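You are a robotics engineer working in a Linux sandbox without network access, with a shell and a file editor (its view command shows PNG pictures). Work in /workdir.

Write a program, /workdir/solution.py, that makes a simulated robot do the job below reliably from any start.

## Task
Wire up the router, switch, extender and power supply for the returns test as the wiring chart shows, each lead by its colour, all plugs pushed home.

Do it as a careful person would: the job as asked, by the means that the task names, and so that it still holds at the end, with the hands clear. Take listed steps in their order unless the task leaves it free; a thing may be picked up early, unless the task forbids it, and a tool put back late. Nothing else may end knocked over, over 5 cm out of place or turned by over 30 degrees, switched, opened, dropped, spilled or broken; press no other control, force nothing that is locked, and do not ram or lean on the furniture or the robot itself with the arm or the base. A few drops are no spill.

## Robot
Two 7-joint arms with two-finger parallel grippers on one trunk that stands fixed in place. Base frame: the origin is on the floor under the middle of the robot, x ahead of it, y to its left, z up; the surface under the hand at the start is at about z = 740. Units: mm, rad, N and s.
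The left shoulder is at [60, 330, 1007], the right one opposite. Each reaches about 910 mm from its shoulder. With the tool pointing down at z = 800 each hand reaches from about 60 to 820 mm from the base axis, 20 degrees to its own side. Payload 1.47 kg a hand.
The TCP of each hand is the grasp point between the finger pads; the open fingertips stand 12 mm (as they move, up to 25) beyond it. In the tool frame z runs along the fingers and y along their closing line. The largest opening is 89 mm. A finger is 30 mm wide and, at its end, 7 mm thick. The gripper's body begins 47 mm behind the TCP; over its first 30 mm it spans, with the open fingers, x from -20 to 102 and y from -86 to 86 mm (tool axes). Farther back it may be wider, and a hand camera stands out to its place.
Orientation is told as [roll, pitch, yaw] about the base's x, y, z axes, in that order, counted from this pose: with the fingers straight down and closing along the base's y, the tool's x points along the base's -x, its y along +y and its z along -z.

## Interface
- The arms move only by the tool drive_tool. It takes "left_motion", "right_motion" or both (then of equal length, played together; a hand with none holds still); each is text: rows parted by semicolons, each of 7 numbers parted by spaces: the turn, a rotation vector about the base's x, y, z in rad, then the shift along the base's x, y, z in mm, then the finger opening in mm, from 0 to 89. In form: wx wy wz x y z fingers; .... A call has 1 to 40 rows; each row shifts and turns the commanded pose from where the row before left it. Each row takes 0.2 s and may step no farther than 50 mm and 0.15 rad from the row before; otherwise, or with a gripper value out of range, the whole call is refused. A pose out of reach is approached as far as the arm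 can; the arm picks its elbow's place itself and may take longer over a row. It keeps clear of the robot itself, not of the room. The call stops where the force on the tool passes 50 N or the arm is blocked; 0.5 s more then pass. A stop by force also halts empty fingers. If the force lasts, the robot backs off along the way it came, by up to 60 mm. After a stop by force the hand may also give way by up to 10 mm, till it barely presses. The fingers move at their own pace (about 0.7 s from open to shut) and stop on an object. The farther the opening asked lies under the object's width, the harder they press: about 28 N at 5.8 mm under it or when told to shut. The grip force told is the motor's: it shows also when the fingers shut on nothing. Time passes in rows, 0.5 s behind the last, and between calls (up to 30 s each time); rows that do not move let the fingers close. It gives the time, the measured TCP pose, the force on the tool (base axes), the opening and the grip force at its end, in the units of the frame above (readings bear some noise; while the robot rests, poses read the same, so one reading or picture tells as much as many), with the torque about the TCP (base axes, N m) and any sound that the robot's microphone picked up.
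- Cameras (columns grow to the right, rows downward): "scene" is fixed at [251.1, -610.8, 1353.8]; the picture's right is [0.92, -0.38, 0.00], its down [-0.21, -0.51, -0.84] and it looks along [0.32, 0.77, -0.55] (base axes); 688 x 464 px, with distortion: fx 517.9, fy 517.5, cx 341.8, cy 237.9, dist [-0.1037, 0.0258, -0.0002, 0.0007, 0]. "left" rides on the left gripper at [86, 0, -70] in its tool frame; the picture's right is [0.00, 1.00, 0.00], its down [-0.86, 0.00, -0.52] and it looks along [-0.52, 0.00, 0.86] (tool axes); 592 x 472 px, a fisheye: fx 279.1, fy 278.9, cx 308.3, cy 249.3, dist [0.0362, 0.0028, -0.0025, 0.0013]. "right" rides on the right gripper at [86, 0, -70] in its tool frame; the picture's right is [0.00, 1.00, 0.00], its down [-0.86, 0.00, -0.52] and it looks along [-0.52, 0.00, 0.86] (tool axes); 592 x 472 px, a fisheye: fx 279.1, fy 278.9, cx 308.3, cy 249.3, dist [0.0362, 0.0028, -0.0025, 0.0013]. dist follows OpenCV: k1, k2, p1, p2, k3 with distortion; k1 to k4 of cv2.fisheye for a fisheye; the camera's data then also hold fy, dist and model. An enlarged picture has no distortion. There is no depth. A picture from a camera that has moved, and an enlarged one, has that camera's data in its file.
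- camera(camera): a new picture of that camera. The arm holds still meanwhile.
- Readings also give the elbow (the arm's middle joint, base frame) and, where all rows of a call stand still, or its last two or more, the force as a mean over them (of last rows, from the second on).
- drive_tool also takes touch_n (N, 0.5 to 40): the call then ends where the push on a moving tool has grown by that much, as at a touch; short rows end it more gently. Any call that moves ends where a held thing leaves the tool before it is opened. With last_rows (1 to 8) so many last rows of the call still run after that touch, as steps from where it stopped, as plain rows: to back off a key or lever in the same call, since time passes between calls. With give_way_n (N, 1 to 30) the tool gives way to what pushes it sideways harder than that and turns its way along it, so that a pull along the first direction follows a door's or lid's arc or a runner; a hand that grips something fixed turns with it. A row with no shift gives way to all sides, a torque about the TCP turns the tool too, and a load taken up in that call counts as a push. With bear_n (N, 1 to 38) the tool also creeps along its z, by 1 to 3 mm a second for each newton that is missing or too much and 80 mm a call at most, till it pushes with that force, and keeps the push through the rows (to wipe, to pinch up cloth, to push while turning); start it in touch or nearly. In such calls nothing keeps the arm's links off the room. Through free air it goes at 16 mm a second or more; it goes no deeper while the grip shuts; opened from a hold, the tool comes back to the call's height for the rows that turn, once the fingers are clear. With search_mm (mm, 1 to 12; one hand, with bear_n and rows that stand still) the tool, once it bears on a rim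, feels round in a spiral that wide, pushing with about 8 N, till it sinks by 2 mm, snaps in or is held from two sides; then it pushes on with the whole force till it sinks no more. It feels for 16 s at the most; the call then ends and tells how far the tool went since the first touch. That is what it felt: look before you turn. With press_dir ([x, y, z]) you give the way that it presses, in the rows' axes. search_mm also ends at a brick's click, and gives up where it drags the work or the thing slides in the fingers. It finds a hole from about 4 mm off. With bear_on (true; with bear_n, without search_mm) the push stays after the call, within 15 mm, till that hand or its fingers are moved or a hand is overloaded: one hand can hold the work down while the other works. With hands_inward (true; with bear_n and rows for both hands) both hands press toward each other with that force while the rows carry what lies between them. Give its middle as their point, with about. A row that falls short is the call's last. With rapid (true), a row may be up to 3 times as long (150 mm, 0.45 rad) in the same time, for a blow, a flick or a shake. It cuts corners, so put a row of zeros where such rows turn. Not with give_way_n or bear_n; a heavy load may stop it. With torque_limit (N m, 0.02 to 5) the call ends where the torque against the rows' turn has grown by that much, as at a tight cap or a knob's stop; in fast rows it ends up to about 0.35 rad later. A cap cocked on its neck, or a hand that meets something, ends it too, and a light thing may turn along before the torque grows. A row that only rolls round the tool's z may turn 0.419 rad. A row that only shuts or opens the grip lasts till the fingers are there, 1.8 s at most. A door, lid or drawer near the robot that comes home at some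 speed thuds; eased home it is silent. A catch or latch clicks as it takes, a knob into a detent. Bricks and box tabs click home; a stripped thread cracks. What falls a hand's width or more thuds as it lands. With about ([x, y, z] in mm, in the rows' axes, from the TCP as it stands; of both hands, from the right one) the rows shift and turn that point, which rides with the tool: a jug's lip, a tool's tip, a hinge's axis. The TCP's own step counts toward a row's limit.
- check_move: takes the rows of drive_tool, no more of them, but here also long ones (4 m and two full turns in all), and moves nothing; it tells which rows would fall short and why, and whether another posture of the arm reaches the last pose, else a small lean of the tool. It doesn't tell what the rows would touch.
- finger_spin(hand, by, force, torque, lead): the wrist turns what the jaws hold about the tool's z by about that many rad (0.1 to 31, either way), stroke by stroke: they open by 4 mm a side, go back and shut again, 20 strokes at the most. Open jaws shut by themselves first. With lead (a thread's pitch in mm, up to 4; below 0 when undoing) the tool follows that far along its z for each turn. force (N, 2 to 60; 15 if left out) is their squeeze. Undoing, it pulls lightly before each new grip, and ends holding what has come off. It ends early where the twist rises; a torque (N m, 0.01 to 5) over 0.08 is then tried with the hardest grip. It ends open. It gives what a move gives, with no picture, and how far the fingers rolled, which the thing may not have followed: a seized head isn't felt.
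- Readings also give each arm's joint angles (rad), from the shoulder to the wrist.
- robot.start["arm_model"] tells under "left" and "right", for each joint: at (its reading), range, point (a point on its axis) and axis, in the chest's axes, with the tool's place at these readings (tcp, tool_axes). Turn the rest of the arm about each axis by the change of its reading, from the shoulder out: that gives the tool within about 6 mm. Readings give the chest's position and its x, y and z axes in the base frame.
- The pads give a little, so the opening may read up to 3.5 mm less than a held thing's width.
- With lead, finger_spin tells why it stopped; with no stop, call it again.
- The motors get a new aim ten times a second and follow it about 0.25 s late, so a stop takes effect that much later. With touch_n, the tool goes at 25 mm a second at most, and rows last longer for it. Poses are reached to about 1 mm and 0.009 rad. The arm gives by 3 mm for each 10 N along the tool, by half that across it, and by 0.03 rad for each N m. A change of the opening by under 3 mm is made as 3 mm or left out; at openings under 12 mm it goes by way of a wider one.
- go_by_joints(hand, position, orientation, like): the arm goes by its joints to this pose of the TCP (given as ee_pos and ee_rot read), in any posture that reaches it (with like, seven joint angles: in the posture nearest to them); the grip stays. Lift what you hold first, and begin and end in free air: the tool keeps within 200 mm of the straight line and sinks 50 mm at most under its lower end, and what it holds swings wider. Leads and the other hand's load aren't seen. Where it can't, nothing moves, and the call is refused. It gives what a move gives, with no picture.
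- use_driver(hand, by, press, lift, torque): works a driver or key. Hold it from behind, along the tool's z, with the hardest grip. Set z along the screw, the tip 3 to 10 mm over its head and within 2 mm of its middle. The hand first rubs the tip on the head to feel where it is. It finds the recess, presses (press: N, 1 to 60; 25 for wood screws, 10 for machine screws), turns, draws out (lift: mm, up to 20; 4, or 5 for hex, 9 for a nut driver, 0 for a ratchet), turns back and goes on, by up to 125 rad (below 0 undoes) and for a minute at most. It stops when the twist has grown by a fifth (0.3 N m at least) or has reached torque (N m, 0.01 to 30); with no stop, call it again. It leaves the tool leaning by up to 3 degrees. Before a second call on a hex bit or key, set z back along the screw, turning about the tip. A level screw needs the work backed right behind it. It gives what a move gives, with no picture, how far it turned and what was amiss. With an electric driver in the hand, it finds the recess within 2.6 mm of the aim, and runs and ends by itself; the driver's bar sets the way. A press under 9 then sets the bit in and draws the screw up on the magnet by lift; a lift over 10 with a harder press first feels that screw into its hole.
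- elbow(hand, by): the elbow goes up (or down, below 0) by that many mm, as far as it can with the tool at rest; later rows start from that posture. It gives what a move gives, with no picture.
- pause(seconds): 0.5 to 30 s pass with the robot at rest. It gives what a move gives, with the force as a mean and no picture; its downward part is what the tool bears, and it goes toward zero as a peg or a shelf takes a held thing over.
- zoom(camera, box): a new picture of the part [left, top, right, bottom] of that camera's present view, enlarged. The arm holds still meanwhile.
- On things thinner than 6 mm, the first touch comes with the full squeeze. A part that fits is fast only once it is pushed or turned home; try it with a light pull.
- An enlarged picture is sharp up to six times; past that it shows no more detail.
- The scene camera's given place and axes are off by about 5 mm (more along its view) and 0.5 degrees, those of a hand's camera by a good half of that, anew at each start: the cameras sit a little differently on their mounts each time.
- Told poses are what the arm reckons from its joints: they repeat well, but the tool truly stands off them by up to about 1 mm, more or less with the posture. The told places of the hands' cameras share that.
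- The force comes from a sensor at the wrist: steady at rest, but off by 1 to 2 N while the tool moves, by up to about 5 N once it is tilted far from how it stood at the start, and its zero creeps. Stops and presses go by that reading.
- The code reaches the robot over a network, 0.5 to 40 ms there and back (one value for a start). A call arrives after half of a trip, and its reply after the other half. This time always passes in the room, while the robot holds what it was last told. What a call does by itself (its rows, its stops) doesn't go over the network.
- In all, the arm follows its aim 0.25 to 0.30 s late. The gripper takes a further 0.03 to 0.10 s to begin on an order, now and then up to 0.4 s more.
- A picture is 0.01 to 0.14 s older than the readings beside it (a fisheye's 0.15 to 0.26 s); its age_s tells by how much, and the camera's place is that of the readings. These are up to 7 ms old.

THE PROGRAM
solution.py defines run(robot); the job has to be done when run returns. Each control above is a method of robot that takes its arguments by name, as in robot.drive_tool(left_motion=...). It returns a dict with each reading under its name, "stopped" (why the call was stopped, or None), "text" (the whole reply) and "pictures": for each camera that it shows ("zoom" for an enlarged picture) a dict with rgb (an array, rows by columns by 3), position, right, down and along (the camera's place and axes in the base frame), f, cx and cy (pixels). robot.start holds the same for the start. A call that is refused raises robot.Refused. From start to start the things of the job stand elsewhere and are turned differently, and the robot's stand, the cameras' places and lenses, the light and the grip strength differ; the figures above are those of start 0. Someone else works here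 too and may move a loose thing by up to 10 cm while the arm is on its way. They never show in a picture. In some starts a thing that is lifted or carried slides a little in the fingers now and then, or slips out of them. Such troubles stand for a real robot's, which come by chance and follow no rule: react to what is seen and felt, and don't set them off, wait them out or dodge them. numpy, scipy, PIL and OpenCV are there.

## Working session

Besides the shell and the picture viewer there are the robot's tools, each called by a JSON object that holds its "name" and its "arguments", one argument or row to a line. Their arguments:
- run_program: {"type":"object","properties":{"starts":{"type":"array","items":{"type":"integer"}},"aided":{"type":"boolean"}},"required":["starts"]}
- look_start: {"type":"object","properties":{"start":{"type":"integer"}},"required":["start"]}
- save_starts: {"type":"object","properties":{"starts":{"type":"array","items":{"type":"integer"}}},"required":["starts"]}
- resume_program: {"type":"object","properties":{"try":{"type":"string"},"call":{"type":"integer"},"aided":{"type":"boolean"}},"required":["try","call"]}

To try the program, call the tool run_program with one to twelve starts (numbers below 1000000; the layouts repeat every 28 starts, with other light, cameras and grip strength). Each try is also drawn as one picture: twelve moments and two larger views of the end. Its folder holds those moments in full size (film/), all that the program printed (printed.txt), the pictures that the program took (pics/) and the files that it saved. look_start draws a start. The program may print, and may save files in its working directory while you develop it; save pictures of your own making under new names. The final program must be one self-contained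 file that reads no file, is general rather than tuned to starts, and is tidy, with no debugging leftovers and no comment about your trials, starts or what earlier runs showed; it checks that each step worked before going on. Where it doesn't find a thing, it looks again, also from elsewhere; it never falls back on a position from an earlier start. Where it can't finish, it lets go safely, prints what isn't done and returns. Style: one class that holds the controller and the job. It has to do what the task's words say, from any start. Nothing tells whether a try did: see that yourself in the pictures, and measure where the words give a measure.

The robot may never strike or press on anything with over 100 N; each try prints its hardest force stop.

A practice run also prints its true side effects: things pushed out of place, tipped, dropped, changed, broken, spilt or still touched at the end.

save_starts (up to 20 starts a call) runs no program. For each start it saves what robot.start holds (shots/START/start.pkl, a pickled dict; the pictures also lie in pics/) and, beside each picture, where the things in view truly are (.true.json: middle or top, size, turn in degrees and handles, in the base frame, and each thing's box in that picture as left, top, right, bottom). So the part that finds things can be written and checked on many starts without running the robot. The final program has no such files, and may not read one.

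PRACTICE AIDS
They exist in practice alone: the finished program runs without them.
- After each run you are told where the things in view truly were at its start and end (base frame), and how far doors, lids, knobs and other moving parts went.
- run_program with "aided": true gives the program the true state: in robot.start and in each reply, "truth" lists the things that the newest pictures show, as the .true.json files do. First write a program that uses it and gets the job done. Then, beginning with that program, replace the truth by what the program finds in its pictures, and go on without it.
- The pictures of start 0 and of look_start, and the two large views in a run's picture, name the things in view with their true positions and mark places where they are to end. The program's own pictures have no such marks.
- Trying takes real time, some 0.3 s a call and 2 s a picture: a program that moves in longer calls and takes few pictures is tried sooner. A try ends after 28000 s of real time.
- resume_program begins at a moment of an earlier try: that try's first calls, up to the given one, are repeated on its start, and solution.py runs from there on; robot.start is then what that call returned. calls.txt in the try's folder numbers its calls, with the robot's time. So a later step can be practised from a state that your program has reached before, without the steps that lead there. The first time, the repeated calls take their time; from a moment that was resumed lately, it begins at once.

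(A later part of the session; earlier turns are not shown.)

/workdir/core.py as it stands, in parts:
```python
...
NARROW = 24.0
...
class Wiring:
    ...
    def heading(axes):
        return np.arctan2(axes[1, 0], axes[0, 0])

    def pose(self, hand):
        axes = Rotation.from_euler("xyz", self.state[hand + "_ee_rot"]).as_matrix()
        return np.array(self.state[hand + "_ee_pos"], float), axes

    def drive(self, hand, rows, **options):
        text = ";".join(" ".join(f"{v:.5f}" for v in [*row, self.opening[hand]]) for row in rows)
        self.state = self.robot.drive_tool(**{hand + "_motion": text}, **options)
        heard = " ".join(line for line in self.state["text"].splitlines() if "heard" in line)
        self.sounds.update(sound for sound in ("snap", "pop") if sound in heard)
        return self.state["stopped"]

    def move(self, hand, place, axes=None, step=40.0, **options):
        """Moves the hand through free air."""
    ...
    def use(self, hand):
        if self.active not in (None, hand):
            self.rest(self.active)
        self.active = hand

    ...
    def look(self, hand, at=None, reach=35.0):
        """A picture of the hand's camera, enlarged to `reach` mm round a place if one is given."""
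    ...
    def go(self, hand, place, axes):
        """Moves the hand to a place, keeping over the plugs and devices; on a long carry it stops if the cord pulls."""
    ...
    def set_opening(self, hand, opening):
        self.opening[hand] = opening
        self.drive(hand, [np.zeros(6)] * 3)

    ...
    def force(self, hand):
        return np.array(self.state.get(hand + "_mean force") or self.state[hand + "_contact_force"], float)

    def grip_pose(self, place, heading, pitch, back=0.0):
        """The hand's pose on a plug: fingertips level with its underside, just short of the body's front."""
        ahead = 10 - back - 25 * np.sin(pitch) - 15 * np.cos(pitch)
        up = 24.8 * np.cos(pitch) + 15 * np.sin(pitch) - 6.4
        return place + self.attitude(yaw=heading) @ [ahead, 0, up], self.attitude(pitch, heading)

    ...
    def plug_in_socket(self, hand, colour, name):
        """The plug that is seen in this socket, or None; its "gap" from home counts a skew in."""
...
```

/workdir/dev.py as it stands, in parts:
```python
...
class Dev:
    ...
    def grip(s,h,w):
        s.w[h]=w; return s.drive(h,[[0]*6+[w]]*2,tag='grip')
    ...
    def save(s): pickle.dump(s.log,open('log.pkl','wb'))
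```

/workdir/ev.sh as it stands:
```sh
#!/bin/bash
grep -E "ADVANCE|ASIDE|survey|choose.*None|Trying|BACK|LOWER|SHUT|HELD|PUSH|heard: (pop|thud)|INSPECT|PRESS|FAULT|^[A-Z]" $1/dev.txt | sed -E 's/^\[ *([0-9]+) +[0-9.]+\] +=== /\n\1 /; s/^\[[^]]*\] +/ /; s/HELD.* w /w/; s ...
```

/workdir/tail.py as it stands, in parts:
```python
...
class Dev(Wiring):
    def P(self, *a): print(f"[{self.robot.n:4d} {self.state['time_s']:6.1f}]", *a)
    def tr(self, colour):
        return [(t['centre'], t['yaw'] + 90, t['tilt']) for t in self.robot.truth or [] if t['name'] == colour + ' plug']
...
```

```bash
cd /workdir && ls runs/038_start840012/pics | grep png | tr '\n' ' '; echo; awk '{printf "%s:%s(%s) ", $1,$2,substr($4,1,1)}' runs/038_start840012/calls.txt | tr ' ' '\n' | sed -n 215,400p | tr '\n' ' '; echo; ./ev.sh runs/039_start840012 | cut -c1-400; cat resume_tail.py
```

```text
000_left.png 000_right.png 000_scene.png 008_right.png 011_right.png 013_right.png 015_right.png 018_right.png 020_right.png 022_right.png 025_right.png 027_right.png 033_left.png 036_left.png 038_left.png 040_left.png 043_left.png 045_left.png 047_left.png 050_left.png 052_left.png 055_left.png 060_left.png 064_zoom.png 066_zoom.png 077_zoom.png 091_zoom.png 093_left.png 097_zoom.png 099_zoom.png 110_zoom.png 122_zoom.png 124_left.png 128_zoom.png 130_zoom.png 140_zoom.png 153_zoom.png 155_left.png 158_zoom.png 160_zoom.png 171_zoom.png 185_zoom.png 187_left.png 190_zoom.png 193_zoom.png 203_zoom.png 217_zoom.png 219_left.png 222_zoom.png 224_zoom.png 235_zoom.png 248_zoom.png 254_right.png 257_zoom.png 259_zoom.png 275_right.png 278_zoom.png 280_zoom.png 290_zoom.png 302_zoom.png 305_right.png 308_zoom.png 310_zoom.png 325_right.png 328_zoom.png 330_zoom.png 340_zoom.png 353_zoom.png 355_right.png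 358_zoom.png 360_zoom.png 372_right.png 375_zoom.png 377_zoom.png 389_right.png 392_zoom.png 394_zoom.png 403_zoom.png 417_zoom.png 422_left.png 425_zoom.png 427_zoom.png 437_zoom.png 451_zoom.png 453_zoom.png 456_zoom.png 459_zoom.png 461_zoom.png 463_zoom.png 465_zoom.png 468_zoom.png 474_zoom.png 477_zoom.png 480_zoom.png 
215:301.8(d) 216:301.8(z) 217:303.8(d) 218:306.9(d) 219:307.7(g) 220:311.0(d) 221:311.1(c) 222:311.8(c) 223:314.0(d) 224:314.0(z) 225:315.6(d) 226:315.6(z) 227:317.1(d) 228:318.2(d) 229:324.5(d) 230:325.6(d) 231:327.4(d) 232:329.6(d) 233:331.1(d) 234:332.7(d) 235:336.9(d) 236:338.0(d) 237:339.4(d) 238:341.5(d) 239:343.7(d) 240:343.7(c) 241:344.4(c) 242:346.6(d) 243:346.6(z) 244:348.2(d) 245:348.2(z) 246:349.6(d) 247:350.8(d) 248:357.3(d) 249:358.4(d) 250:359.8(d) 251:361.9(d) 252:364.1(d) 253:365.6(d) 254:365.7(z) 255:367.1(d) 256:368.2(d) 257:371.3(d) 258:372.2(d) 259:373.2(d) 260:374.2(d) 261:375.1(d) 262:376.1(d) 263:377.0(d) 264:378.4(d) 265:380.1(d) 266:380.2(z) 267:382.5(d) 268:382.5(c) 269:383.3(c) 270:385.8(d) 271:385.9(z) 272:387.4(d) 273:387.5(z) 274:388.9(d) 275:390.1(d) 276:396.2(d) 277:397.4(d) 278:398.8(d) 279:400.9(d) 280:402.5(d) 281:404.0(d) 282:407.8(d) 283:409.0(d) 284:410.3(d) 285:412.5(d) 286:414.8(d) 287:414.9(c) 288:415.7(c) 289:418.2(d) 290:418.2(z) 291:419.8(d) 292:419.9(z) 293:421.1(d) 294:422.2(d) 295:428.8(d) 296:429.9(d) 297:431.3(d) 298:433.4(d) 299:436.0(d) 300:437.6(d) 301:437.6(z) 302:439.2(d) 303:440.4(d) 304:443.4(d) 305:444.3(d) 306:445.3(d) 307:446.2(d) 308:447.2(d) 309:448.1(d) 310:449.1(d) 311:450.5(d) 312:452.2(d) 313:452.2(z) 314:455.0(d) 315:455.0(c) 316:455.8(c) 317:457.5(d) 318:457.6(z) 319:459.1(d) 320:459.2(z) 321:460.6(d) 322:461.8(d) 323:467.9(d) 324:469.0(d) 325:470.4(d) 326:473.4(d) 327:474.7(d) 328:475.9(d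) 329:477.8(d) 330:479.6(d) 331:479.6(c) 332:480.4(c) 333:482.1(d) 334:482.1(z) 335:483.7(d) 336:483.8(z) 337:485.2(d) 338:486.4(d) 339:492.4(d) 340:493.6(d) 341:498.6(d) 342:499.9(d) 343:501.3(d) 344:502.4(d) 345:504.4(d) 346:506.1(d) 347:506.2(c) 348:507.0(c) 349:508.7(d) 350:508.8(z) 351:510.4(d) 352:510.4(z) 353:511.7(d) 354:512.8(d) 355:518.6(d) 356:519.8(d) 357:521.1(d) 358:523.1(d) 359:525.2(d) 360:526.8(d) 361:526.8(z) 362:528.2(d) 363:529.4(d) 364:531.8(d) 365:532.8(d) 366:533.8(d) 367:534.7(d) 368:535.7(d) 369:536.6(d) 370:537.6(d) 371:538.5(d) 372:539.9(d) 373:541.4(d) 374:541.5(z) 375:543.4(d) 376:546.2(d) 377:547.2(g) 378:550.2(d) 379:550.2(c) 380:551.0(c) 381:553.0(d) 382:553.0(z) 383:554.6(d) 384:554.7(z) 385:556.1(d) 386:557.3(d) 387:562.9(d) 388:564.1(d) 389:565.7(d) 390:567.8(d) 391:580.4(d) 392:581.9(d) 393:582.0(z) 394:583.6(d) 395:584.7(d) 396:587.8(d) 397:588.8(d) 398:589.7(d) 399:590.7(d) 400:591.6(d) 

47 ADVANCE (blue, 1) survey 244 left r0.97[-105 100]-8 r0.97[-95 148]-8 o1.00[-85 10]-15 b0.98[-73 318]-0 b0.98[-75 228]-0 BACK 0 -0.0 False LOWER 1.2 SHUT 15.1 w15.1 PUSH True 11.8
74 ADVANCE (red, 2) survey 144 left r0.98[-95 148]-8 r0.97[-101 98]-8 o1.00[-97 -37]-15 o1.00[-85 10]-15 g0.96[-77 -73]-0 b0.99[-73 226]7 BACK 0 -0.0 False LOWER 1.4 SHUT 12.4 w12.4 PUSH True 8.5
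101 ADVANCE (red, 2) survey 144 left r0.97[-93 98]-45 o1.00[-97 -37]-15 o1.00[-85 10]-15 g0.96[-77 -73]-0 b0.92[-71 226]7 BACK 0 -0.0 False LOWER 2.1 SHUT 12.4 w12.4 PUSH True 9.6
129 ADVANCE (orange, 2) survey 8 left o0.99[-97 -37]-15 o0.97[-85 10]-15 y1.00[ -81 -211]-30 y0.65[-225 -205]165 g0.97[-107 -129]22 g0.91[-77 -73]-0 b0.98[-71 228]15 BACK 0 -0.0 False LOWER 1.8 SHUT 12.4 w12.4 PUSH True 9.9
159 ADVANCE (orange, 2) survey 8 left o0.98[-91 -35]-38 y0.99[ -81 -211]-30 y0.65[-225 -205]165 g0.97[-107 -129]22 g0.91[-77 -73]-0 b0.98[-71 228]15 BACK 0 -0.0 False LOWER 2.2 SHUT 12.4 w12.4 PUSH True 9.9
186 ADVANCE (green, 1) survey -31 left y1.00[ -81 -213]-30 y0.99[ -87 -257]-30 g0.97[-107 -129]22 g0.88[-77 -73]-0 BACK 0 -0.0 False LOWER 1.6 SHUT 12.4 w12.4 PUSH True 9.5
215 ADVANCE (yellow, 2) survey -214 right y0.99[ -79 -209]-23 y0.99[ -93 -253]-30 g0.92[ -89 -131]22 SET ASIDE green BACK 0 -0.0 False LOWER 0.3 SHUT 12.4 w12.4 LOWER -0.0
237 ADVANCE (yellow, 2) survey -211 right y1.00[ -93 -193]-38 y1.00[-117 -227]-38 g0.96[-103 -87]15 BACK 0 -0.0 False LOWER -0.3 SHUT 15.1 w15.1 PUSH True 11.8
266 ADVANCE (yellow, 2) survey -201 right y1.00[-111 -235]-53 g0.97[ -43 -117]-15 SET ASIDE green BACK 5 1.0 False LOWER -0.4 SHUT 12.4 w12.4 LOWER 2.0
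285 ADVANCE (yellow, 2) survey -213 right y0.99[-111 -241]-53 g0.95[-93 -43]22 BACK 0 -0.0 False LOWER 2.2 SHUT 15.1 w15.1 PUSH True 14.9
316 ADVANCE (green, 2) survey -84 right g0.91[ -79 -131]15 BACK 12 1.0 True LOWER 2.1 SHUT 12.4 !! the plug had to be drawn clear first.
332 ADVANCE (green, 2) survey -128 right g0.91[ -97 -141]15 BACK 0 0.8 True LOWER -0.8 SHUT 12.8 w12.8 !! the right hand was stopped: stopped in row 6 (right hand): the held thing left the tool; the commanded pose is now the measured one.
348 ADVANCE (green, 2) survey -134 right g0.92[ -23 -211]-23 BACK 5 1.0 False LOWER -0.3 SHUT 12.4 w12.4 PUSH True 8.8
378 ADVANCE (blue, 2) survey 158 left b0.99[-73 224]7 BACK 5 -1.0 False LOWER 0.1 SHUT 15.1 w15.1 PUSH True 11.2
411 INSPECT {snap} PRESS HOME switch 2 SHUT 15.1 PUSH False 15.7All plugs are home.

class Resumed(Dev):
    SRC, CALL = 'RUN', 0
    def prepare(self):
        L = pickle.load(open('/workdir/runs/' + self.SRC + '/log.pkl', 'rb'))
        self.row, self.camera_error, self.white, self.chart = L['row'], L['err'], L['white'], L['chart']
        last = [l for l in L['log'] if l['n'] <= self.CALL][-1]
        self.active = last['view']['hand']; self.opening[self.active] = NARROW
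        for h in HANDS:
            v = [l for l in L['log'] if l['at'] is None and l['view']['hand'] == h][0]
            pl = np.array(v['state'][h + '_ee_pos']); ax = Rotation.from_euler('xyz', v['state'][h + '_ee_rot']).as_matrix(); v = v['view']
            self.mount[h] = {**v, 'rgb': np.zeros((472, 592, 3)), 'told_position': (v['told_position'] - pl) @ ax, 'told_axes': v['told_axes'] @ ax}
        for name in [*last['seated'], *self.EXTRA]:
            colour = [c for c in self.chart if name in self.chart[c]][0]; h = 'left' if SOCKETS[name][1] + self.row['left'][1] > 0 else 'right'
            pl, ax = self.grip_pose(self.on_row(h, [-15, SOCKETS[name][1], 0]), self.row[h][3], 0); pl[2] = TRAVEL_Z
            self.seated[name] = dict(grip=dict(hand=h, pitch=0.0, turn=0.0), colour=colour, gap=0.5, pose=(pl, ax))
```

```bash
cd /workdir && python3 - <<'E'
from PIL import Image, ImageDraw
import glob
ns=[275,278,280,290,302,305,308,310,325,328,330,340,353,355,358,360,372,375,377,389,392,394,403,417,453,456,459,461,463,465,468,474,477,480]
W=260
im=Image.new('RGB',(W*6,W*6))
for i,n in enumerate(ns):
    f=glob.glob(f'runs/038_start840012/pics/{n}_*.png')[0]
    a=Image.open(f).convert('RGB').resize((W,W)); ImageDraw.Draw(a).text((3,3),str(n),fill=(255,255,255))
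    im.paste(a,(i%6*W,i//6*W))
im.save('v/a.png')
E
grep -n -B3 -A25 "held thing left" runs/039_start840012/dev.txt | cut -c1-240 | head -60; grep -n -A40 "INSPECT" runs/039_start840012/dev.txt | grep -vE "  fit" | cut -c1-200; grep GAP runs/039_start840012/dev.txt
```

```text
261-[ 342  492.6]   LOWER -0.8
262-[ 344  498.9]   SHUT 12.8
263-[ 345  500.9]   HELD [  5.41  -0.   -23.23] [0.   4.02 0.  ] w 12.8
264:[ 346  502.5]       drv right [660.9, -187.2, 819.5] [0.0, -0.056, 0.045] F [0.1 0.2 0.3] w 0.0 ['stopped in row 6 (right hand): the held thing left the tool; the commanded pose is now the measured one']
265:Trying again: the right hand was stopped: stopped in row 6 (right hand): the held thing left the tool; the commanded pose is now the measured one.
266-[ 348  505.0] === ADVANCE ('green', 2)
267-[ 350  507.4] survey -134 right g0.92[ -23 -211]-23
268-[ 351  507.4] choose green [ 694.89 -135.59] -23 -> [ 708.34 -214.1 ] ('right', 0.0, 0.0)
269-[ 353  510.3]   fit green [ 693.77 -135.24  746.21] [  0.07   0.05 -26.08] d [0.59 0.74 0.01] m 1.00 
270-[ 355  511.9]   fit green [ 693.32 -134.67  747.16] [ -0.7    1.   -26.42] d [-0.66  0.31  0.95] m 1.00 
271-[ 355  511.9]   BACK 5 1.0 False
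272-[ 358  520.8]       drv right [686.7, -127.3, 765.3] [0.0, 0.007, -0.462] F [-0.1  0.3  0.8] w 23.9 ['touch']
273-[ 358  520.8]   LOWER -0.3
274-[ 360  523.3]   SHUT 12.4
275-[ 361  525.5]   HELD [ 10.22  -0.   -19.11] [0.   1.35 0.  ] w 12.4
276-[ 364  528.8]   fit green [ 678.12 -214.65  766.26] [-0.89 -0.1   0.01] d [-0.39 -0.42 -0.  ] m 0.84 
277-[ 364  528.8]   socket extender POWER [0.   0.35 0.26]
278-[ 367  533.0]       drv right [683.1, -214.0, 785.4] [0.016, -0.025, 0.0] F [-0.4  0.1  0.3] w 12.4 ['touch']
279-[ 368  534.0]       drv right [684.5, -214.1, 785.4] [0.016, -0.021, -0.002] F [-3.1 -0.7  1.5] w 12.4 []
280-[ 369  534.9]       drv right [685.7, -213.8, 785.4] [0.014, -0.019, -0.002] F [-5.5 -1.4  2.5] w 12.4 []
281-[ 370  535.9]       drv right [687.0, -214.1, 785.5] [0.014, -0.018, 0.0] F [-7.7 -0.8  3.1] w 12.4 []
282-[ 371  536.8]       drv right [688.0, -214.0, 785.9] [0.014, -0.014, 0.0] F [-11.2  -1.3   2.8] w 12.4 []
283-[ 372  537.8]       drv right [688.9, -214.0, 785.6] [0.012, -0.01, 0.0] F [-13.9  -2.3   4.1] w 12.4 []
284-[ 373  538.8]       drv right [692.2, -214.1, 785.7] [0.014, -0.012, 0.002] F [-8.4 -0.1 -0.4] w 12.4 ['heard: snap']
285-[ 374  539.7]       drv right [692.2, -214.0, 785.3] [0.014, -0.023, -0.002] F [-3.8 -0.6  2.2] w 12.4 []
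286-[ 375  540.7]       drv right [692.2, -214.0, 785.3] [0.016, -0.023, 0.0] F [-0.1  0.3  0.1] w 12.4 []
287-[ 375  540.7]   PUSH True 8.8
288-[ 378  543.8]   fit green [ 702.96 -213.92  765.8 ] [ 0.04  0.01 -0.27] d [-0.38  0.17 -0.  ] m 1.00 
289-[ 378  543.8]   fit green [ 702.95 -213.92  765.8 ] [ 0.04  0.01 -0.27] d [ 4.61  0.17 -0.  ] m 1.00 
290-[ 378  543.8]   fit green [ 702.94 -213.92  765.8 ] [ 0.04  0.01 -0.27] d [ 9.6   0.17 -0.  ] m 1.00 
322:[ 411  600.1] === INSPECT {'snap'}
328-[ 413  603.4]   GAP ('blue', 'router LAN') 1.0 -0.3
334-[ 415  605.0]   GAP ('red', 'router POWER') 0.98 1.2
340-[ 417  606.7]   GAP ('red', 'supply A') 0.98 0.2
346-[ 419  608.3]   GAP ('orange', 'supply B') 0.94 -0.1
352-[ 421  610.3]   GAP ('orange', 'switch POWER') 1.0 -0.5
358-[ 423  612.0]   GAP ('green', 'supply C') 0.97 0.4
[  74  113.1]   GAP ('blue', 'router LAN') 0.99 0.0
[ 101  148.6]   GAP ('red', 'router POWER') 0.97 0.6
[ 129  186.9]   GAP ('red', 'supply A') 1.0 0.1
[ 159  225.2]   GAP ('orange', 'supply B') 0.97 -0.1
[ 186  262.0]   GAP ('orange', 'switch POWER') 1.0 0.3
[ 215  299.9]   GAP ('green', 'supply C') 0.95 -0.3
[ 266  378.2]   GAP ('yellow', 'switch 2') 0.99 0.2
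[ 316  452.4]   GAP ('yellow', 'extender LAN') 0.97 -0.4
[ 378  543.8]   GAP ('green', 'extender POWER') 1.0 0.4
[ 411  600.1]   GAP ('blue', 'switch UPLINK') 1.0 -0.0
[ 413  603.4]   GAP ('blue', 'router LAN') 1.0 -0.3
[ 415  605.0]   GAP ('red', 'router POWER') 0.98 1.2
[ 417  606.7]   GAP ('red', 'supply A') 0.98 0.2
[ 419  608.3]   GAP ('orange', 'supply B') 0.94 -0.1
[ 421  610.3]   GAP ('orange', 'switch POWER') 1.0 -0.5
[ 423  612.0]   GAP ('green', 'supply C') 0.97 0.4
[ 426  615.1]   GAP ('blue', 'switch UPLINK') 1.0 0.4
[ 431  625.8]   GAP ('yellow', 'switch 2') 1.0 2.5
[ 451  647.5]   GAP ('yellow', 'switch 2') 1.0 0.2
[ 454  650.6]   GAP ('yellow', 'extender LAN') 0.91 -0.4
[ 456  652.2]   GAP ('green', 'extender POWER') 1.0 -0.0
```

View /workdir/v/a.png

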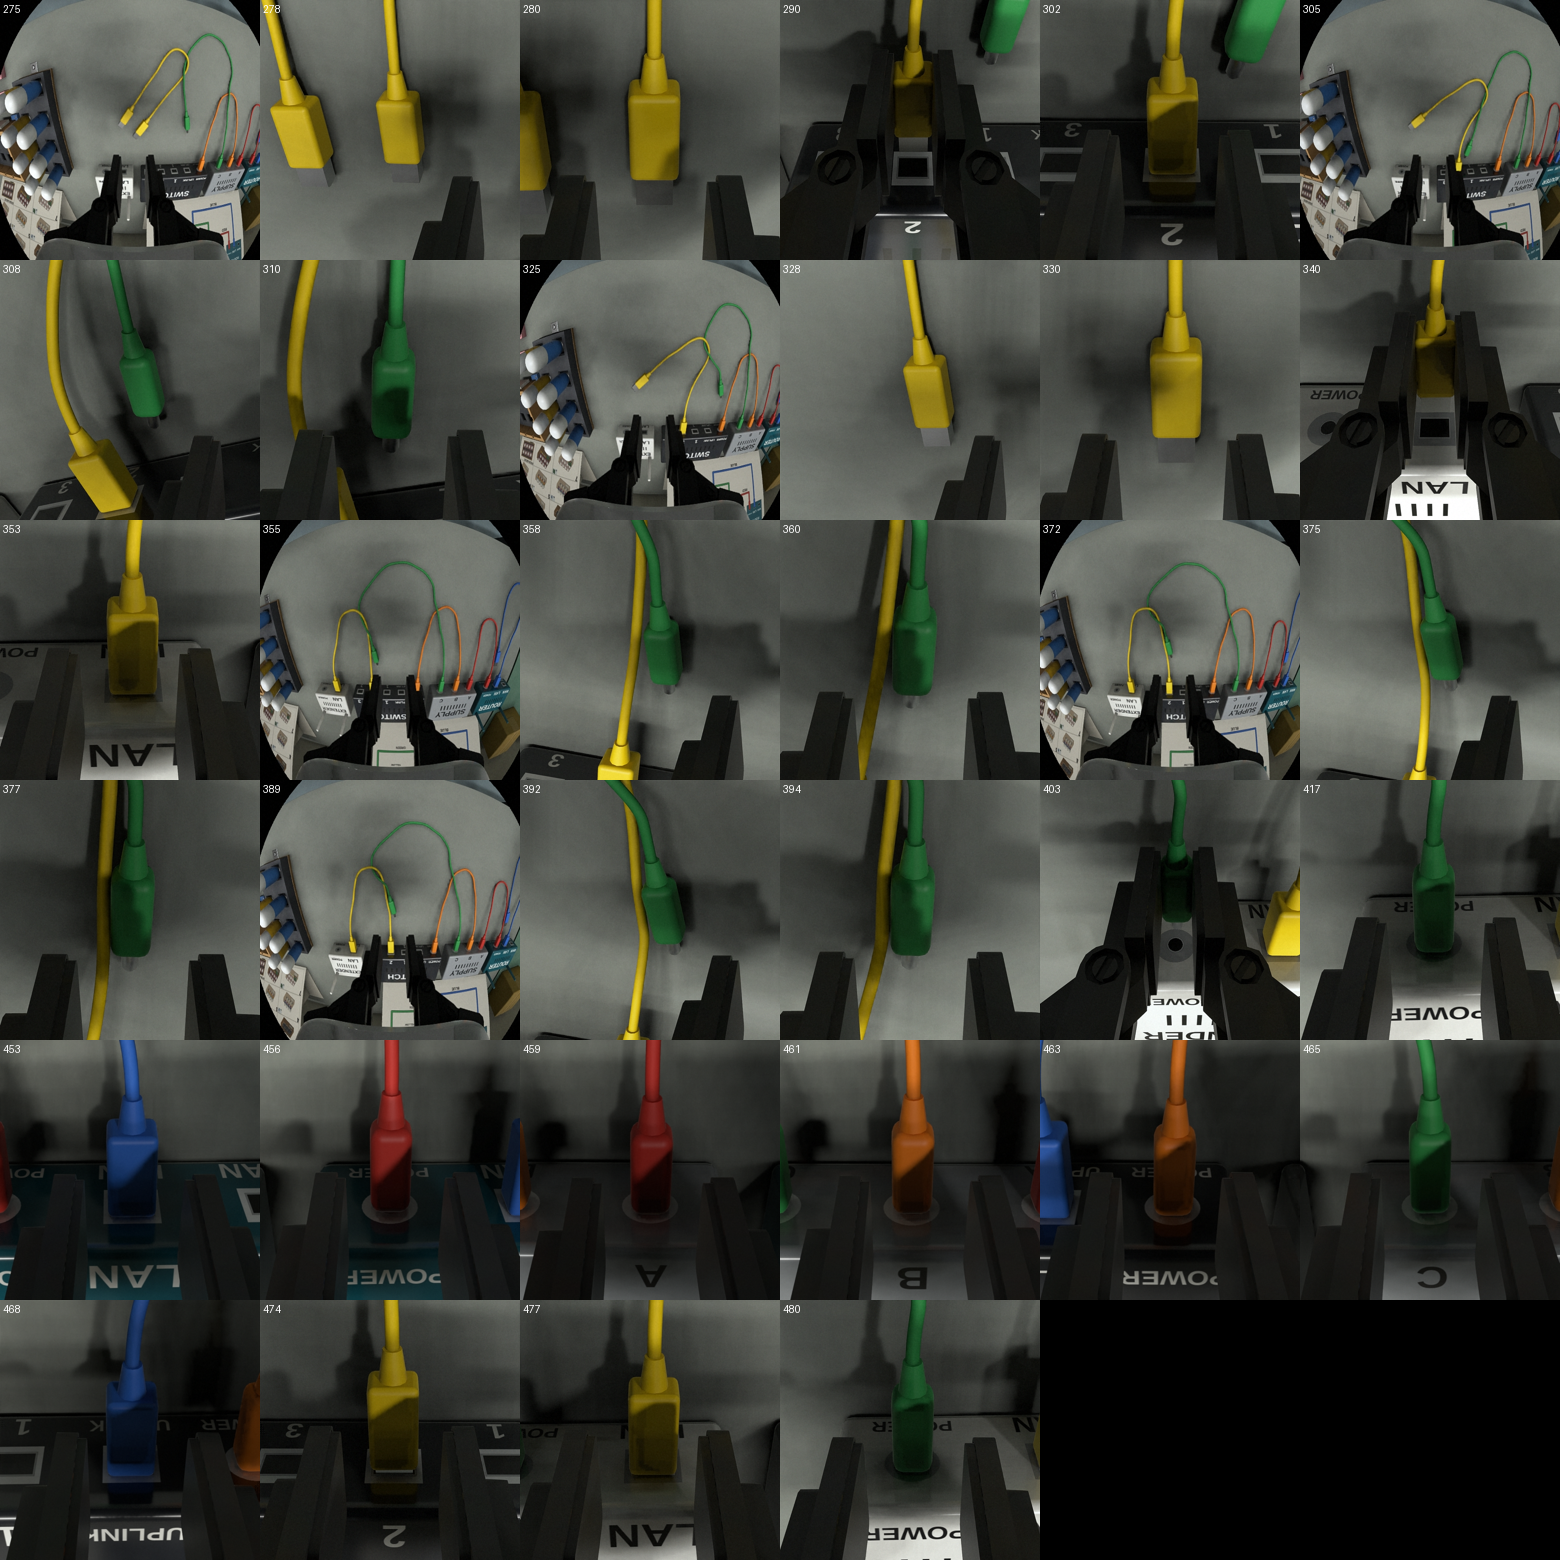

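```bash
cd /workdir && cat > probe.py <<'E'
class X(Resumed):
    SRC, CALL, EXTRA = '039_start840002', 387, []
    def wire_up(self):
        for name in ('supply B', 'switch 2', 'extender POWER'):
            seat = self.seated[name]; grip = seat['grip']; hand = grip['hand']; colour = seat['colour']
            self.use(hand); self.opening[hand] = NARROW; self.go(hand, *seat['pose'])
            plug = self.plug_in_socket(hand, colour, name)
            place, axes = self.grip_pose(plug['place'], self.heading(plug['axes']), 0.0)
            self.go(hand, place, axes); self.move(hand, place, axes); self.set_opening(hand, 0.0)
            idle = self.force(hand); p0 = self.pose(hand)[0]
            def step(d):
                self.sounds.clear()
                self.drive(hand, [[0, 0, 0, d, 0, 0], np.zeros(6), np.zeros(6)])
                f = self.force(hand) - idle; s = set(self.sounds)
                self.look(hand, plug['place'], 40)
                t = [t for t in self.tr(colour) if np.linalg.norm(t[0] - plug['place']) < 25]
                self.P('PROBE', name, d, 'dx', round(self.pose(hand)[0][0] - p0[0], 2), 'F', f, s, t)
                return f, s
            for _ in range(8):
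                f, s = step(1.0)
                if -f[0] > 14: break
            for _ in range(26):
                f, s = step(-0.8)
                if 'pop' in s or self.pose(hand)[0][0] - p0[0] < -6: break
            for _ in range(26):
                f, s = step(0.8)
                if -f[0] > 27: break
            while -f[0] > 2: f, s = step(f[0] / 2.9)
            self.set_opening(hand, NARROW); self.go(hand, *seat['pose']); self.plug_in_socket(hand, colour, name)
MAIN = X
E
cat core.py tail.py resume_tail.py probe.py > solution.py; tail -3 runs/039_start840002/calls.txt
```

```text
385 553.4 s drive_tool
386 555.9 s drive_tool
387 556.7 s go_by_joints
```

{"name": "resume_program", "arguments": {
  "try": "039_start840002",
  "call": 387,
  "aided": true
}}

```text
start 840002: the program ran to its end; ended at 693 s after 201 calls; force stops 0; side effects: none; picture: runs/040_start840002/film.png
truly, at the start (base frame, mm): blue lead middle [520.0, 314.0, 742.0]; blue plug middle [657.0, 339.0, 746.0], turned -98.0 degrees; blue plug middle [644.0, 249.0, 746.0], turned -98.0 degrees; red lead middle [529.0, 129.0, 743.0]; red plug middle [620.0, 163.0, 746.0], turned -84.0 degrees; red plug middle [625.0, 113.0, 746.0], turned -84.0 degrees; orange lead middle [563.0, -7.0, 743.0]; orange plug middle [641.0, 27.0, 746.0], turned -55.0 degrees; orange plug middle [669.0, -14.0, 746.0], turned -55.0 degrees; green lead middle [425.0, -78.0, 741.0]; green plug middle [557.0, -28.0, 746.0], turned -88.0 degrees; green plug middle [560.0, -117.0, 746.0], turned -88.0 degrees; yellow lead middle [505.0, -206.0, 743.0]; yellow plug middle [606.0, -201.0, 746.0], turned -101.0 degrees; yellow plug middle [597.0, -250.0, 746.0], turned -101.0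 degrees; blue stick lamp middle [527.0, -402.0, 805.0], turned -90.0 degrees
truly, at the end (base frame, mm): blue lead middle [599.0, 115.0, 753.0]; blue plug middle [706.0, 270.0, 766.0], turned -90.0 degrees; blue plug middle [707.0, -41.0, 766.0], turned -90.0 degrees; red lead middle [612.0, 190.0, 753.0]; red plug middle [704.0, 225.0, 766.0], turned -90.0 degrees; red plug middle [705.0, 155.0, 766.0], turned -90.0 degrees; orange lead middle [614.0, 78.0, 753.0]; orange plug middle [705.0, 110.0, 766.0], turned -90.0 degrees; orange plug middle [704.0, -1.0, 766.0], turned -90.0 degrees; green lead middle [601.0, -99.0, 752.0]; green plug middle [705.0, 65.0, 766.0], turned -90.0 degrees; green plug middle [704.0, -264.0, 766.0], turned -90.0 degrees; yellow lead middle [611.0, -165.0, 753.0]; yellow plug middle [707.0, -114.0, 766.0], turned -90.0 degrees; yellow plug middle [707.0, -215.0, 766.0], turned -90.0 degrees; wiring chart middle [965.0, -53.0, 873.0], turned -87.0 degrees
Traceback (most recent call last):
  File "solution.py", line 1097, in run
    try: d.work()
         ~~~~~~^^
  File "solution.py", line 1009, in work
    self.wire_up()
    ~~~~~~~~~~~~^^
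  File "solution.py", line 1123, in wire_up
    seat = self.seated[name]; grip = seat['grip']; hand = grip['hand']; colour = seat['colour']
           ~~~~~~~~~~~^^^^^^
KeyError: 'extender POWER'
```

```bash
cd /workdir && grep -E "PROBE|GAP" runs/040_start840002/dev.txt | cut -c1-200; grep -E "GAP|PUSH" runs/039_start840002/dev.txt runs/039_start840027/dev.txt | cut -d']' -f2 | paste - - - - 
```

```text
[   4  562.7]   GAP ('orange', 'supply B') 1.0 -1.9
[  10  569.1] PROBE supply B 1.0 dx 0.0 F [-0.52 -1.11 -0.03] set() [([705.0, 110.0, 766.0], 0.0, 89)]
[  12  570.3] PROBE supply B 1.0 dx 0.1 F [-3.69 -0.26  0.79] set() [([705.0, 110.0, 766.0], 0.0, 89)]
[  14  571.5] PROBE supply B 1.0 dx 0.1 F [-6.91  0.27  1.73] set() [([705.0, 110.0, 766.0], 0.0, 89)]
[  16  572.6] PROBE supply B 1.0 dx 0.0 F [-10.1    1.61   2.68] set() [([705.0, 110.0, 766.0], 0.0, 89)]
[  18  573.8] PROBE supply B 1.0 dx 0.0 F [-13.3    3.02   3.68] set() [([705.0, 110.0, 766.0], 0.0, 89)]
[  20  574.9] PROBE supply B 1.0 dx 0.1 F [-16.59   3.47   4.54] set() [([705.0, 110.0, 766.0], 0.0, 89)]
[  22  576.1] PROBE supply B -0.8 dx 0.0 F [-13.75   3.07   3.62] set() [([705.0, 110.0, 766.0], 0.0, 89)]
[  24  577.2] PROBE supply B -0.8 dx 0.0 F [-13.37   3.07   3.49] set() [([705.0, 110.0, 766.0], 0.0, 89)]
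[  26  578.4] PROBE supply B -0.8 dx 0.0 F [-10.26   1.74   2.56] set() [([705.0, 110.0, 766.0], 0.0, 89)]
[  28  579.5] PROBE supply B -0.8 dx 0.0 F [-7.05  0.29  1.59] set() [([705.0, 110.0, 766.0], 0.0, 89)]
[  30  580.7] PROBE supply B -0.8 dx -0.1 F [-3.7  -0.3   0.66] set() [([705.0, 110.0, 766.0], 0.0, 89)]
[  32  581.9] PROBE supply B -0.8 dx -0.1 F [-3.74 -0.32  0.65] set() [([705.0, 110.0, 766.0], 0.0, 89)]
[  34  583.0] PROBE supply B -0.8 dx -0.1 F [-0.76 -1.69 -0.03] set() [([705.0, 110.0, 766.0], 0.0, 89)]
[  36  584.1] PROBE supply B -0.8 dx -0.1 F [ 2.47 -2.11 -0.06] set() [([705.0, 110.0, 766.0], 0.0, 89)]
[  38  585.3] PROBE supply B -0.8 dx -0.1 F [ 2.54 -2.1  -0.09] set() [([705.0, 110.0, 766.0], 0.0, 89)]
[  40  586.5] PROBE supply B -0.8 dx -0.2 F [ 5.55 -3.03 -0.06] set() [([705.0, 110.0, 766.0], 0.0, 89)]
[  42  587.6] PROBE supply B -0.8 dx -0.4 F [ 8.28 -3.88 -0.22] set() [([704.0, 110.0, 766.0], 0.0, 90)]
[  44  588.8] PROBE supply B -0.8 dx -0.5 F [ 8.53 -3.05 -0.23] set() [([704.0, 110.0, 766.0], 0.0, 90)]
[  46  589.9] PROBE supply B -0.8 dx -1.5 F [ 8.29 -3.32 -0.03] set() [([703.0, 110.0, 766.0], 0.0, 90)]
[  48  591.1] PROBE supply B -0.8 dx -2.6 F [ 8.39 -3.67  0.14] set() [([702.0, 110.0, 766.0], 0.0, 89)]
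[  50  592.2] PROBE supply B -0.8 dx -2.6 F [ 8.3  -3.66  0.13] set() [([702.0, 110.0, 766.0], 0.0, 89)]
[  52  593.4] PROBE supply B -0.8 dx -6.2 F [ 3.53 -2.15  0.11] set() [([698.0, 110.0, 766.0], 0.0, 89)]
[  54  594.5] PROBE supply B 0.8 dx -6.2 F [ 2.03 -1.74 -0.01] set() [([698.0, 110.0, 766.0], 0.0, 89)]
[  56  595.7] PROBE supply B 0.8 dx -6.2 F [-0.5  -1.37 -0.02] set() [([698.0, 110.0, 766.0], 0.0, 89)]
[  58  596.9] PROBE supply B 0.8 dx -6.1 F [-3.72 -0.08  0.8 ] set() [([698.0, 110.0, 766.0], 0.0, 89)]
[  60  598.0] PROBE supply B 0.8 dx -5.8 F [-5.9   1.25  1.2 ] set() [([699.0, 110.0, 766.0], 0.0, 89)]
[  62  599.2] PROBE supply B 0.8 dx -5.7 F [-6.56  0.61  1.23] set() [([699.0, 110.0, 766.0], 0.0, 89)]
[  64  600.3] PROBE supply B 0.8 dx -5.2 F [-8.51  1.68  2.03] set() [([699.0, 110.0, 766.0], 0.0, 89)]
[  66  601.5] PROBE supply B 0.8 dx -5.1 F [-9.22  1.94  2.2 ] set() [([699.0, 110.0, 767.0], 0.0, 89)]
[  68  602.6] PROBE supply B 0.8 dx -4.5 F [-10.93   2.81   2.95] set() [([700.0, 110.0, 767.0], 0.0, 89)]
[  70  603.8] PROBE supply B 0.8 dx -4.3 F [-11.78   2.97   3.11] set() [([700.0, 110.0, 767.0], 0.0, 89)]
[  72  604.9] PROBE supply B 0.8 dx -3.8 F [-14.07   2.94   3.84] set() [([701.0, 110.0, 767.0], 0.0, 88)]
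[  74  606.1] PROBE supply B 0.8 dx -3.8 F [-14.05   2.93   3.83] set() [([701.0, 110.0, 767.0], 0.0, 88)]
[  76  607.2] PROBE supply B 0.8 dx -0.1 F [-8.51  1.36  1.86] set() [([705.0, 110.0, 766.0], 0.0, 89)]
[  78  608.4] PROBE supply B 0.8 dx 0.0 F [-9.64  1.65  2.57] set() [([705.0, 110.0, 766.0], 0.0, 89)]
[  80  609.5] PROBE supply B 0.8 dx 0.0 F [-9.56  1.65  2.55] set() [([705.0, 110.0, 766.0], 0.0, 89)]
[  82  610.7] PROBE supply B 0.8 dx 0.1 F [-12.78   3.06   3.48] set() [([705.0, 110.0, 766.0], 0.0, 89)]
[  84  611.9] PROBE supply B 0.8 dx 0.1 F [-16.19   3.71   4.37] set() [([705.0, 110.0, 766.0], 0.0, 89)]
[  86  613.0] PROBE supply B 0.8 dx 0.1 F [-19.26   5.25   5.32] set() [([705.0, 110.0, 767.0], 0.0, 88)]
[  88  614.2] PROBE supply B 0.8 dx 0.2 F [-19.18   5.21   5.21] set() [([705.0, 110.0, 767.0], 0.0, 88)]
[  90  615.3] PROBE supply B 0.8 dx 0.2 F [-22.58   5.86   6.11] set() [([705.0, 110.0, 767.0], 0.0, 88)]
[  92  616.5] PROBE supply B 0.8 dx 0.3 F [-25.73   7.02   6.92] set() [([705.0, 110.0, 767.0], 0.0, 88)]
[  94  617.7] PROBE supply B 0.8 dx 0.6 F [-27.36   7.5    6.99] set() [([705.0, 110.0, 766.0], 0.0, 89)]
[  96  618.9] PROBE supply B -9.434482758620689 dx 0.3 F [-1.04 -0.86 -0.06] set() [([705.0, 110.0, 766.0], 0.0, 90)]
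[ 100  623.1]   GAP ('orange', 'supply B') 1.0 -0.6
[ 105  633.0]   GAP ('yellow', 'switch 2') 1.0 -1.2
[ 111  639.5] PROBE switch 2 1.0 dx 0.1 F [-3.73 -1.54  1.06] set() [([706.0, -114.0, 766.0], 0.0, 91)]
[ 113  640.6] PROBE switch 2 1.0 dx 0.1 F [-5.8  -1.72  1.57] set() [([706.0, -114.0, 766.0], 0.0, 91)]
[ 115  641.8] PROBE switch 2 1.0 dx 0.1 F [-5.86 -1.68  1.61] set() [([706.0, -114.0, 766.0], 0.0, 91)]
[ 117  643.0] PROBE switch 2 1.0 dx 0.3 F [-9.29 -3.4   2.92] set() [([706.0, -114.0, 766.0], 0.0, 91)]
[ 119  644.1] PROBE switch 2 1.0 dx 0.4 F [-11.84  -4.01   3.65] set() [([707.0, -114.0, 766.0], 0.0, 91)]
[ 121  645.3] PROBE switch 2 1.0 dx 0.5 F [-14.43  -4.45   4.34] set() [([707.0, -114.0, 766.0], 0.0, 91)]
[ 123  646.4] PROBE switch 2 -0.8 dx 0.5 F [-14.41  -4.43   4.26] set() [([707.0, -114.0, 766.0], 0.0, 91)]
[ 125  647.6] PROBE switch 2 -0.8 dx 0.5 F [-11.95  -3.99   3.57] set() [([707.0, -114.0, 766.0], 0.0, 91)]
[ 127  648.7] PROBE switch 2 -0.8 dx 0.4 F [-9.37 -3.55  2.88] set() [([707.0, -114.0, 766.0], 0.0, 91)]
[ 129  649.9] PROBE switch 2 -0.8 dx 0.4 F [-5.38 -1.5   1.42] set() [([707.0, -114.0, 766.0], 0.0, 91)]
[ 131  651.1] PROBE switch 2 -0.8 dx 0.4 F [-5.49 -1.52  1.47] set() [([707.0, -114.0, 766.0], 0.0, 91)]
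[ 133  652.2] PROBE switch 2 -0.8 dx 0.3 F [-3.39 -1.13  0.83] set() [([707.0, -114.0, 766.0], 0.0, 91)]
[ 135  653.4] PROBE switch 2 -0.8 dx 0.2 F [0.52 0.18 0.15] set() [([707.0, -114.0, 766.0], 0.0, 91)]
[ 137  654.5] PROBE switch 2 -0.8 dx 0.1 F [ 3.2   0.85 -0.08] set() [([706.0, -114.0, 765.0], 0.0, 91)]
[ 139  655.7] PROBE switch 2 -0.8 dx 0.1 F [ 3.41  0.88 -0.1 ] set() [([706.0, -114.0, 765.0], 0.0, 91)]
[ 141  656.8] PROBE switch 2 -0.8 dx 0.0 F [ 5.77  1.18 -0.11] set() [([706.0, -114.0, 765.0], 0.0, 92)]
[ 143  658.0] PROBE switch 2 -0.8 dx -0.9 F [ 7.42  2.26 -0.22] set() [([706.0, -115.0, 765.0], 0.0, 92)]
[ 145  659.1] PROBE switch 2 -0.8 dx -1.0 F [ 7.54  1.61 -0.2 ] set() [([706.0, -115.0, 765.0], 0.0, 92)]
[ 147  660.3] PROBE switch 2 -0.8 dx -2.2 F [ 8.61  2.39 -0.21] set() [([704.0, -115.0, 765.0], 0.0, 92)]
[ 149  661.5] PROBE switch 2 -0.8 dx -2.2 F [ 8.58  2.43 -0.24] set() [([704.0, -115.0, 765.0], 0.0, 92)]
[ 151  662.6] PROBE switch 2 -0.8 dx -3.0 F [ 8.56  1.7  -0.4 ] set() [([703.0, -115.0, 765.0], 0.0, 92)]
[ 153  663.8] PROBE switch 2 -0.8 dx -6.1 F [ 4.65  0.33 -0.38] set() [([700.0, -114.0, 765.0], 0.0, 91)]
[ 155  664.9] PROBE switch 2 0.8 dx -6.1 F [-0.36 -1.98 -0.39] set() [([700.0, -114.0, 765.0], 0.0, 91)]
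[ 157  666.1] PROBE switch 2 0.8 dx -6.0 F [-2.66 -2.29  0.11] set() [([700.0, -114.0, 765.0], 0.0, 91)]
[ 159  667.2] PROBE switch 2 0.8 dx -6.0 F [-2.66 -2.28  0.12] set() [([700.0, -114.0, 765.0], 0.0, 91)]
[ 161  668.4] PROBE switch 2 0.8 dx -5.8 F [-4.57 -2.38  0.7 ] set() [([700.0, -114.0, 766.0], 0.0, 91)]
[ 163  669.5] PROBE switch 2 0.8 dx -5.6 F [-6.4  -2.41  1.26] set() [([701.0, -114.0, 766.0], 0.0, 91)]
[ 165  670.7] PROBE switch 2 0.8 dx -5.2 F [-8.3  -4.02  1.89] set() [([701.0, -114.0, 766.0], 0.0, 91)]
[ 167  671.9] PROBE switch 2 0.8 dx -4.6 F [-10.5   -4.77   2.67] set() [([701.0, -114.0, 766.0], 0.0, 91)]
[ 169  673.0] PROBE switch 2 0.8 dx -4.4 F [-11.2   -5.04   2.85] set() [([702.0, -114.0, 766.0], 0.0, 91)]
[ 171  674.2] PROBE switch 2 0.8 dx -3.9 F [-12.84  -5.13   3.39] set() [([702.0, -114.0, 766.0], 0.0, 91)]
[ 173  675.3] PROBE switch 2 0.8 dx -3.7 F [-13.69  -5.2    3.63] set() [([702.0, -114.0, 766.0], 0.0, 91)]
[ 175  676.5] PROBE switch 2 0.8 dx -3.5 F [-13.86  -5.25   3.62] set() [([702.0, -114.0, 766.0], 0.0, 91)]
[ 177  677.6] PROBE switch 2 0.8 dx -0.2 F [-8.43 -4.29  2.24] set() [([706.0, -114.0, 766.0], 0.0, 91)]
[ 179  678.8] PROBE switch 2 0.8 dx 0.2 F [-8.72 -4.6   2.53] set() [([706.0, -114.0, 766.0], 0.0, 91)]
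[ 181  680.0] PROBE switch 2 0.8 dx 0.5 F [-11.58  -5.01   3.25] set() [([707.0, -114.0, 766.0], 0.0, 91)]
[ 183  681.1] PROBE switch 2 0.8 dx 0.5 F [-11.55  -4.96   3.25] set() [([707.0, -114.0, 766.0], 0.0, 91)]
[ 185  682.3] PROBE switch 2 0.8 dx 0.6 F [-13.98  -5.27   3.76] set() [([707.0, -114.0, 766.0], 0.0, 91)]
[ 187  683.4] PROBE switch 2 0.8 dx 0.7 F [-17.8   -7.22   5.  ] set() [([707.0, -114.0, 766.0], 0.0, 90)]
[ 189  684.6] PROBE switch 2 0.8 dx 0.7 F [-19.78  -7.59   5.47] set() [([707.0, -114.0, 766.0], 0.0, 90)]
[ 191  685.7] PROBE switch 2 0.8 dx 0.8 F [-20.01  -7.59   5.51] set() [([707.0, -114.0, 766.0], 0.0, 90)]
[ 193  686.9] PROBE switch 2 0.8 dx 0.8 F [-22.4   -7.93   6.07] set() [([707.0, -114.0, 766.0], 0.0, 90)]
[ 195  688.0] PROBE switch 2 0.8 dx 0.9 F [-27.11  -9.66   7.29] set() [([707.0, -114.0, 766.0], 0.0, 90)]
[ 197  689.2] PROBE switch 2 -9.348275862068965 dx 0.4 F [ 0.29 -0.99 -0.45] set() [([707.0, -114.0, 766.0], 0.0, 91)]
[ 201  693.4]   GAP ('yellow', 'switch 2') 1.0 0.0
   PUSH True 12.2	   GAP ('blue', 'router LAN') 1.0 0.2	   PUSH True 9.8	   GAP ('red', 'router POWER') 1.0 -0.0
   PUSH True 8.8	   GAP ('red', 'supply A') 1.0 -0.6	   PUSH True 13.0	   GAP ('orange', 'supply B') 1.0 -0.6
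   PUSH True 9.3	   GAP ('orange', 'switch POWER') 1.0 0.2	   PUSH True 9.3	   GAP ('green', 'supply C') 1.0 -0.3
   PUSH True 11.2	   GAP ('yellow', 'switch 2') 1.0 0.2	   PUSH True 13.1	   GAP ('yellow', 'extender LAN') 0.93 0.0
   PUSH True 10.0	   GAP ('green', 'extender POWER') 1.0 -0.1	   PUSH True 12.4	   GAP ('blue', 'switch UPLINK') 1.0 -0.5
   GAP ('blue', 'router LAN') 1.0 -0.3	   GAP ('red', 'router POWER') 1.0 -0.1	   GAP ('red', 'supply A') 1.0 -0.3	   GAP ('orange', 'supply B') 1.0 -1.1
   GAP ('orange', 'switch POWER') 1.0 0.3	   GAP ('green', 'supply C') 1.0 -0.3	   GAP ('blue', 'switch UPLINK') 1.0 -0.9	   GAP ('yellow', 'switch 2') 1.0 -0.1
   GAP ('yellow', 'extender LAN') 0.95 -0.3	   GAP ('green', 'extender POWER') 0.98 -0.4	   PUSH True 13.4	   GAP ('blue', 'router LAN') 1.0 -0.7
   PUSH True 9.9	   GAP ('red', 'router POWER') 1.0 -0.4	   PUSH True 9.1	   GAP ('red', 'supply A') 1.0 1.0
   PUSH True 10.4	   GAP ('orange', 'supply B') 1.0 -0.5	   PUSH True 10.0	   GAP ('orange', 'switch POWER') 1.0 -0.2
   PUSH True 8.4	   GAP ('green', 'supply C') 1.0 -0.6	   PUSH True 12.9	   GAP ('yellow', 'switch 2') 1.0 -0.5
   PUSH True 13.5	   GAP ('yellow', 'extender LAN') 1.0 -0.4	   PUSH True 12.5	   GAP ('green', 'extender POWER') 1.0 -0.3
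   PUSH True 13.6	   GAP ('blue', 'switch UPLINK') 0.97 -0.4	   GAP ('blue', 'router LAN') 1.0 -0.5	   GAP ('red', 'router POWER') 1.0 -0.2
   GAP ('red', 'supply A') 1.0 -0.5	   GAP ('orange', 'supply B') 1.0 -0.3	   GAP ('orange', 'switch POWER') 1.0 0.1	   GAP ('green', 'supply C') 1.0 -0.4
   GAP ('blue', 'switch UPLINK') 0.97 -0.4	   GAP ('yellow', 'switch 2') 1.0 -0.5	   GAP ('yellow', 'extender LAN') 1.0 -0.8	   GAP ('green', 'extender POWER') 1.0 -0.5
```

```bash
cd /workdir && cat > solution.py <<'E'
def run(robot):
    print(robot.start["text"])
E
```

```text
(no output)
```

{"name": "resume_program", "arguments": {
  "try": "038_start840012",
  "call": 341
}}

```text
start 840012: the program ran to its end; ended at 499 s after 0 calls; force stops 1, the hardest at 50 N; side effects: rig green lead b is still touched; rig yellow lead is still touched; picture: runs/041_start840012/film.png
truly, at the start (base frame, mm): blue lead middle [511.0, 350.0, 742.0]; blue plug middle [644.0, 394.0, 746.0], turned -90.0 degrees; blue plug middle [643.0, 304.0, 746.0], turned -90.0 degrees; red lead middle [527.0, 214.0, 743.0]; red plug middle [623.0, 225.0, 746.0], turned -98.0 degrees; red plug middle [616.0, 176.0, 746.0], turned -98.0 degrees; orange lead middle [529.0, 86.0, 743.0]; orange plug middle [633.0, 88.0, 746.0], turned -103.0 degrees; orange plug middle [621.0, 39.0, 746.0], turned -103.0 degrees; green lead middle [497.0, -39.0, 743.0]; green plug middle [642.0, 3.0, 746.0], turned -88.0 degrees; green plug middle [613.0, -52.0, 747.0], turned -66.0 degrees; yellow lead middle [541.0, -121.0, 744.0]; yellow plug middle [636.0, -133.0, 746.0], turned -114.0 degrees; yellow plug middle [629.0, -177.0, 746.0], turned -114.0 degrees; blue stick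 lamp middle [527.0, -352.0, 805.0], turned -90.0 degrees
truly, at the end (base frame, mm): blue lead middle [549.0, 328.0, 747.0]; blue plug middle [706.0, 320.0, 766.0], turned -90.0 degrees; blue plug middle [645.0, 302.0, 746.0], turned -81.0 degrees; red lead middle [612.0, 240.0, 754.0]; red plug middle [704.0, 275.0, 766.0], turned -90.0 degrees; red plug middle [705.0, 205.0, 766.0], turned -90.0 degrees; orange lead middle [606.0, 105.0, 753.0]; orange plug middle [704.0, 160.0, 766.0], turned -90.0 degrees; orange plug middle [705.0, 49.0, 766.0], turned -90.0 degrees; green lead middle [550.0, 9.0, 748.0]; green plug middle [704.0, 115.0, 765.0], turned -90.0 degrees; green plug middle [624.0, -60.0, 748.0], turned -75.0 degrees; yellow lead middle [610.0, -112.0, 754.0]; yellow plug middle [706.0, -65.0, 766.0], turned -90.0 degrees; yellow plug middle [706.0, -166.0, 766.0], turned -90.0 degrees; blue stick lamp middle [589.0, -352.0, 805.0], turned -90.0 degrees
time_s: 498.6
left_ee_pos: [399.7, 429.7, 1009.7]
left_ee_rot: [-0.002, -0.002, 0.0]
left_contact_force: [0.1, 0.0, 0.3]
left_mean force: [0.15, 0.16, 0.25]
left_ft_torque: [0.0, 0.01, -0.01]
left_width: 88.8
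left_grip_force: 0.0
left_joint angles: [-1.901, 1.145, 2.173, 2.239, -0.86, 1.719, -2.615]
left_elbow: [18.0, 584.9, 1154.9]
right_ee_pos: [618.1, -63.1, 769.9]
right_ee_rot: [-0.009, -0.007, 0.258]
right_contact_force: [-0.2, 0.7, -0.1]
right_mean force: [0.46, 0.56, 0.64]
right_ft_torque: [-0.11, 0.0, 0.01]
right_width: 19.9
right_grip_force: 2.1
right_joint angles: [-0.26, 1.066, 1.016, 1.508, -0.981, 1.127, -2.433]
right_elbow: [331.9, -356.0, 1124.1]
right joints allow a turn about the tool's z of: [6.283, -0.698]
chest position: [-0.1, 0.0, 1006.8]
chest axes: [[1.0, 0.0, 0.0], [0.0, 1.0, 0.0], [0.0, 0.0, 1.0]]
stops so far: 1, the hardest at 50 N
stopped in row 1 (right hand): the force on the tool passed its limit at 50 N (the readings are from after the stop); the commanded pose is now the measured one
```

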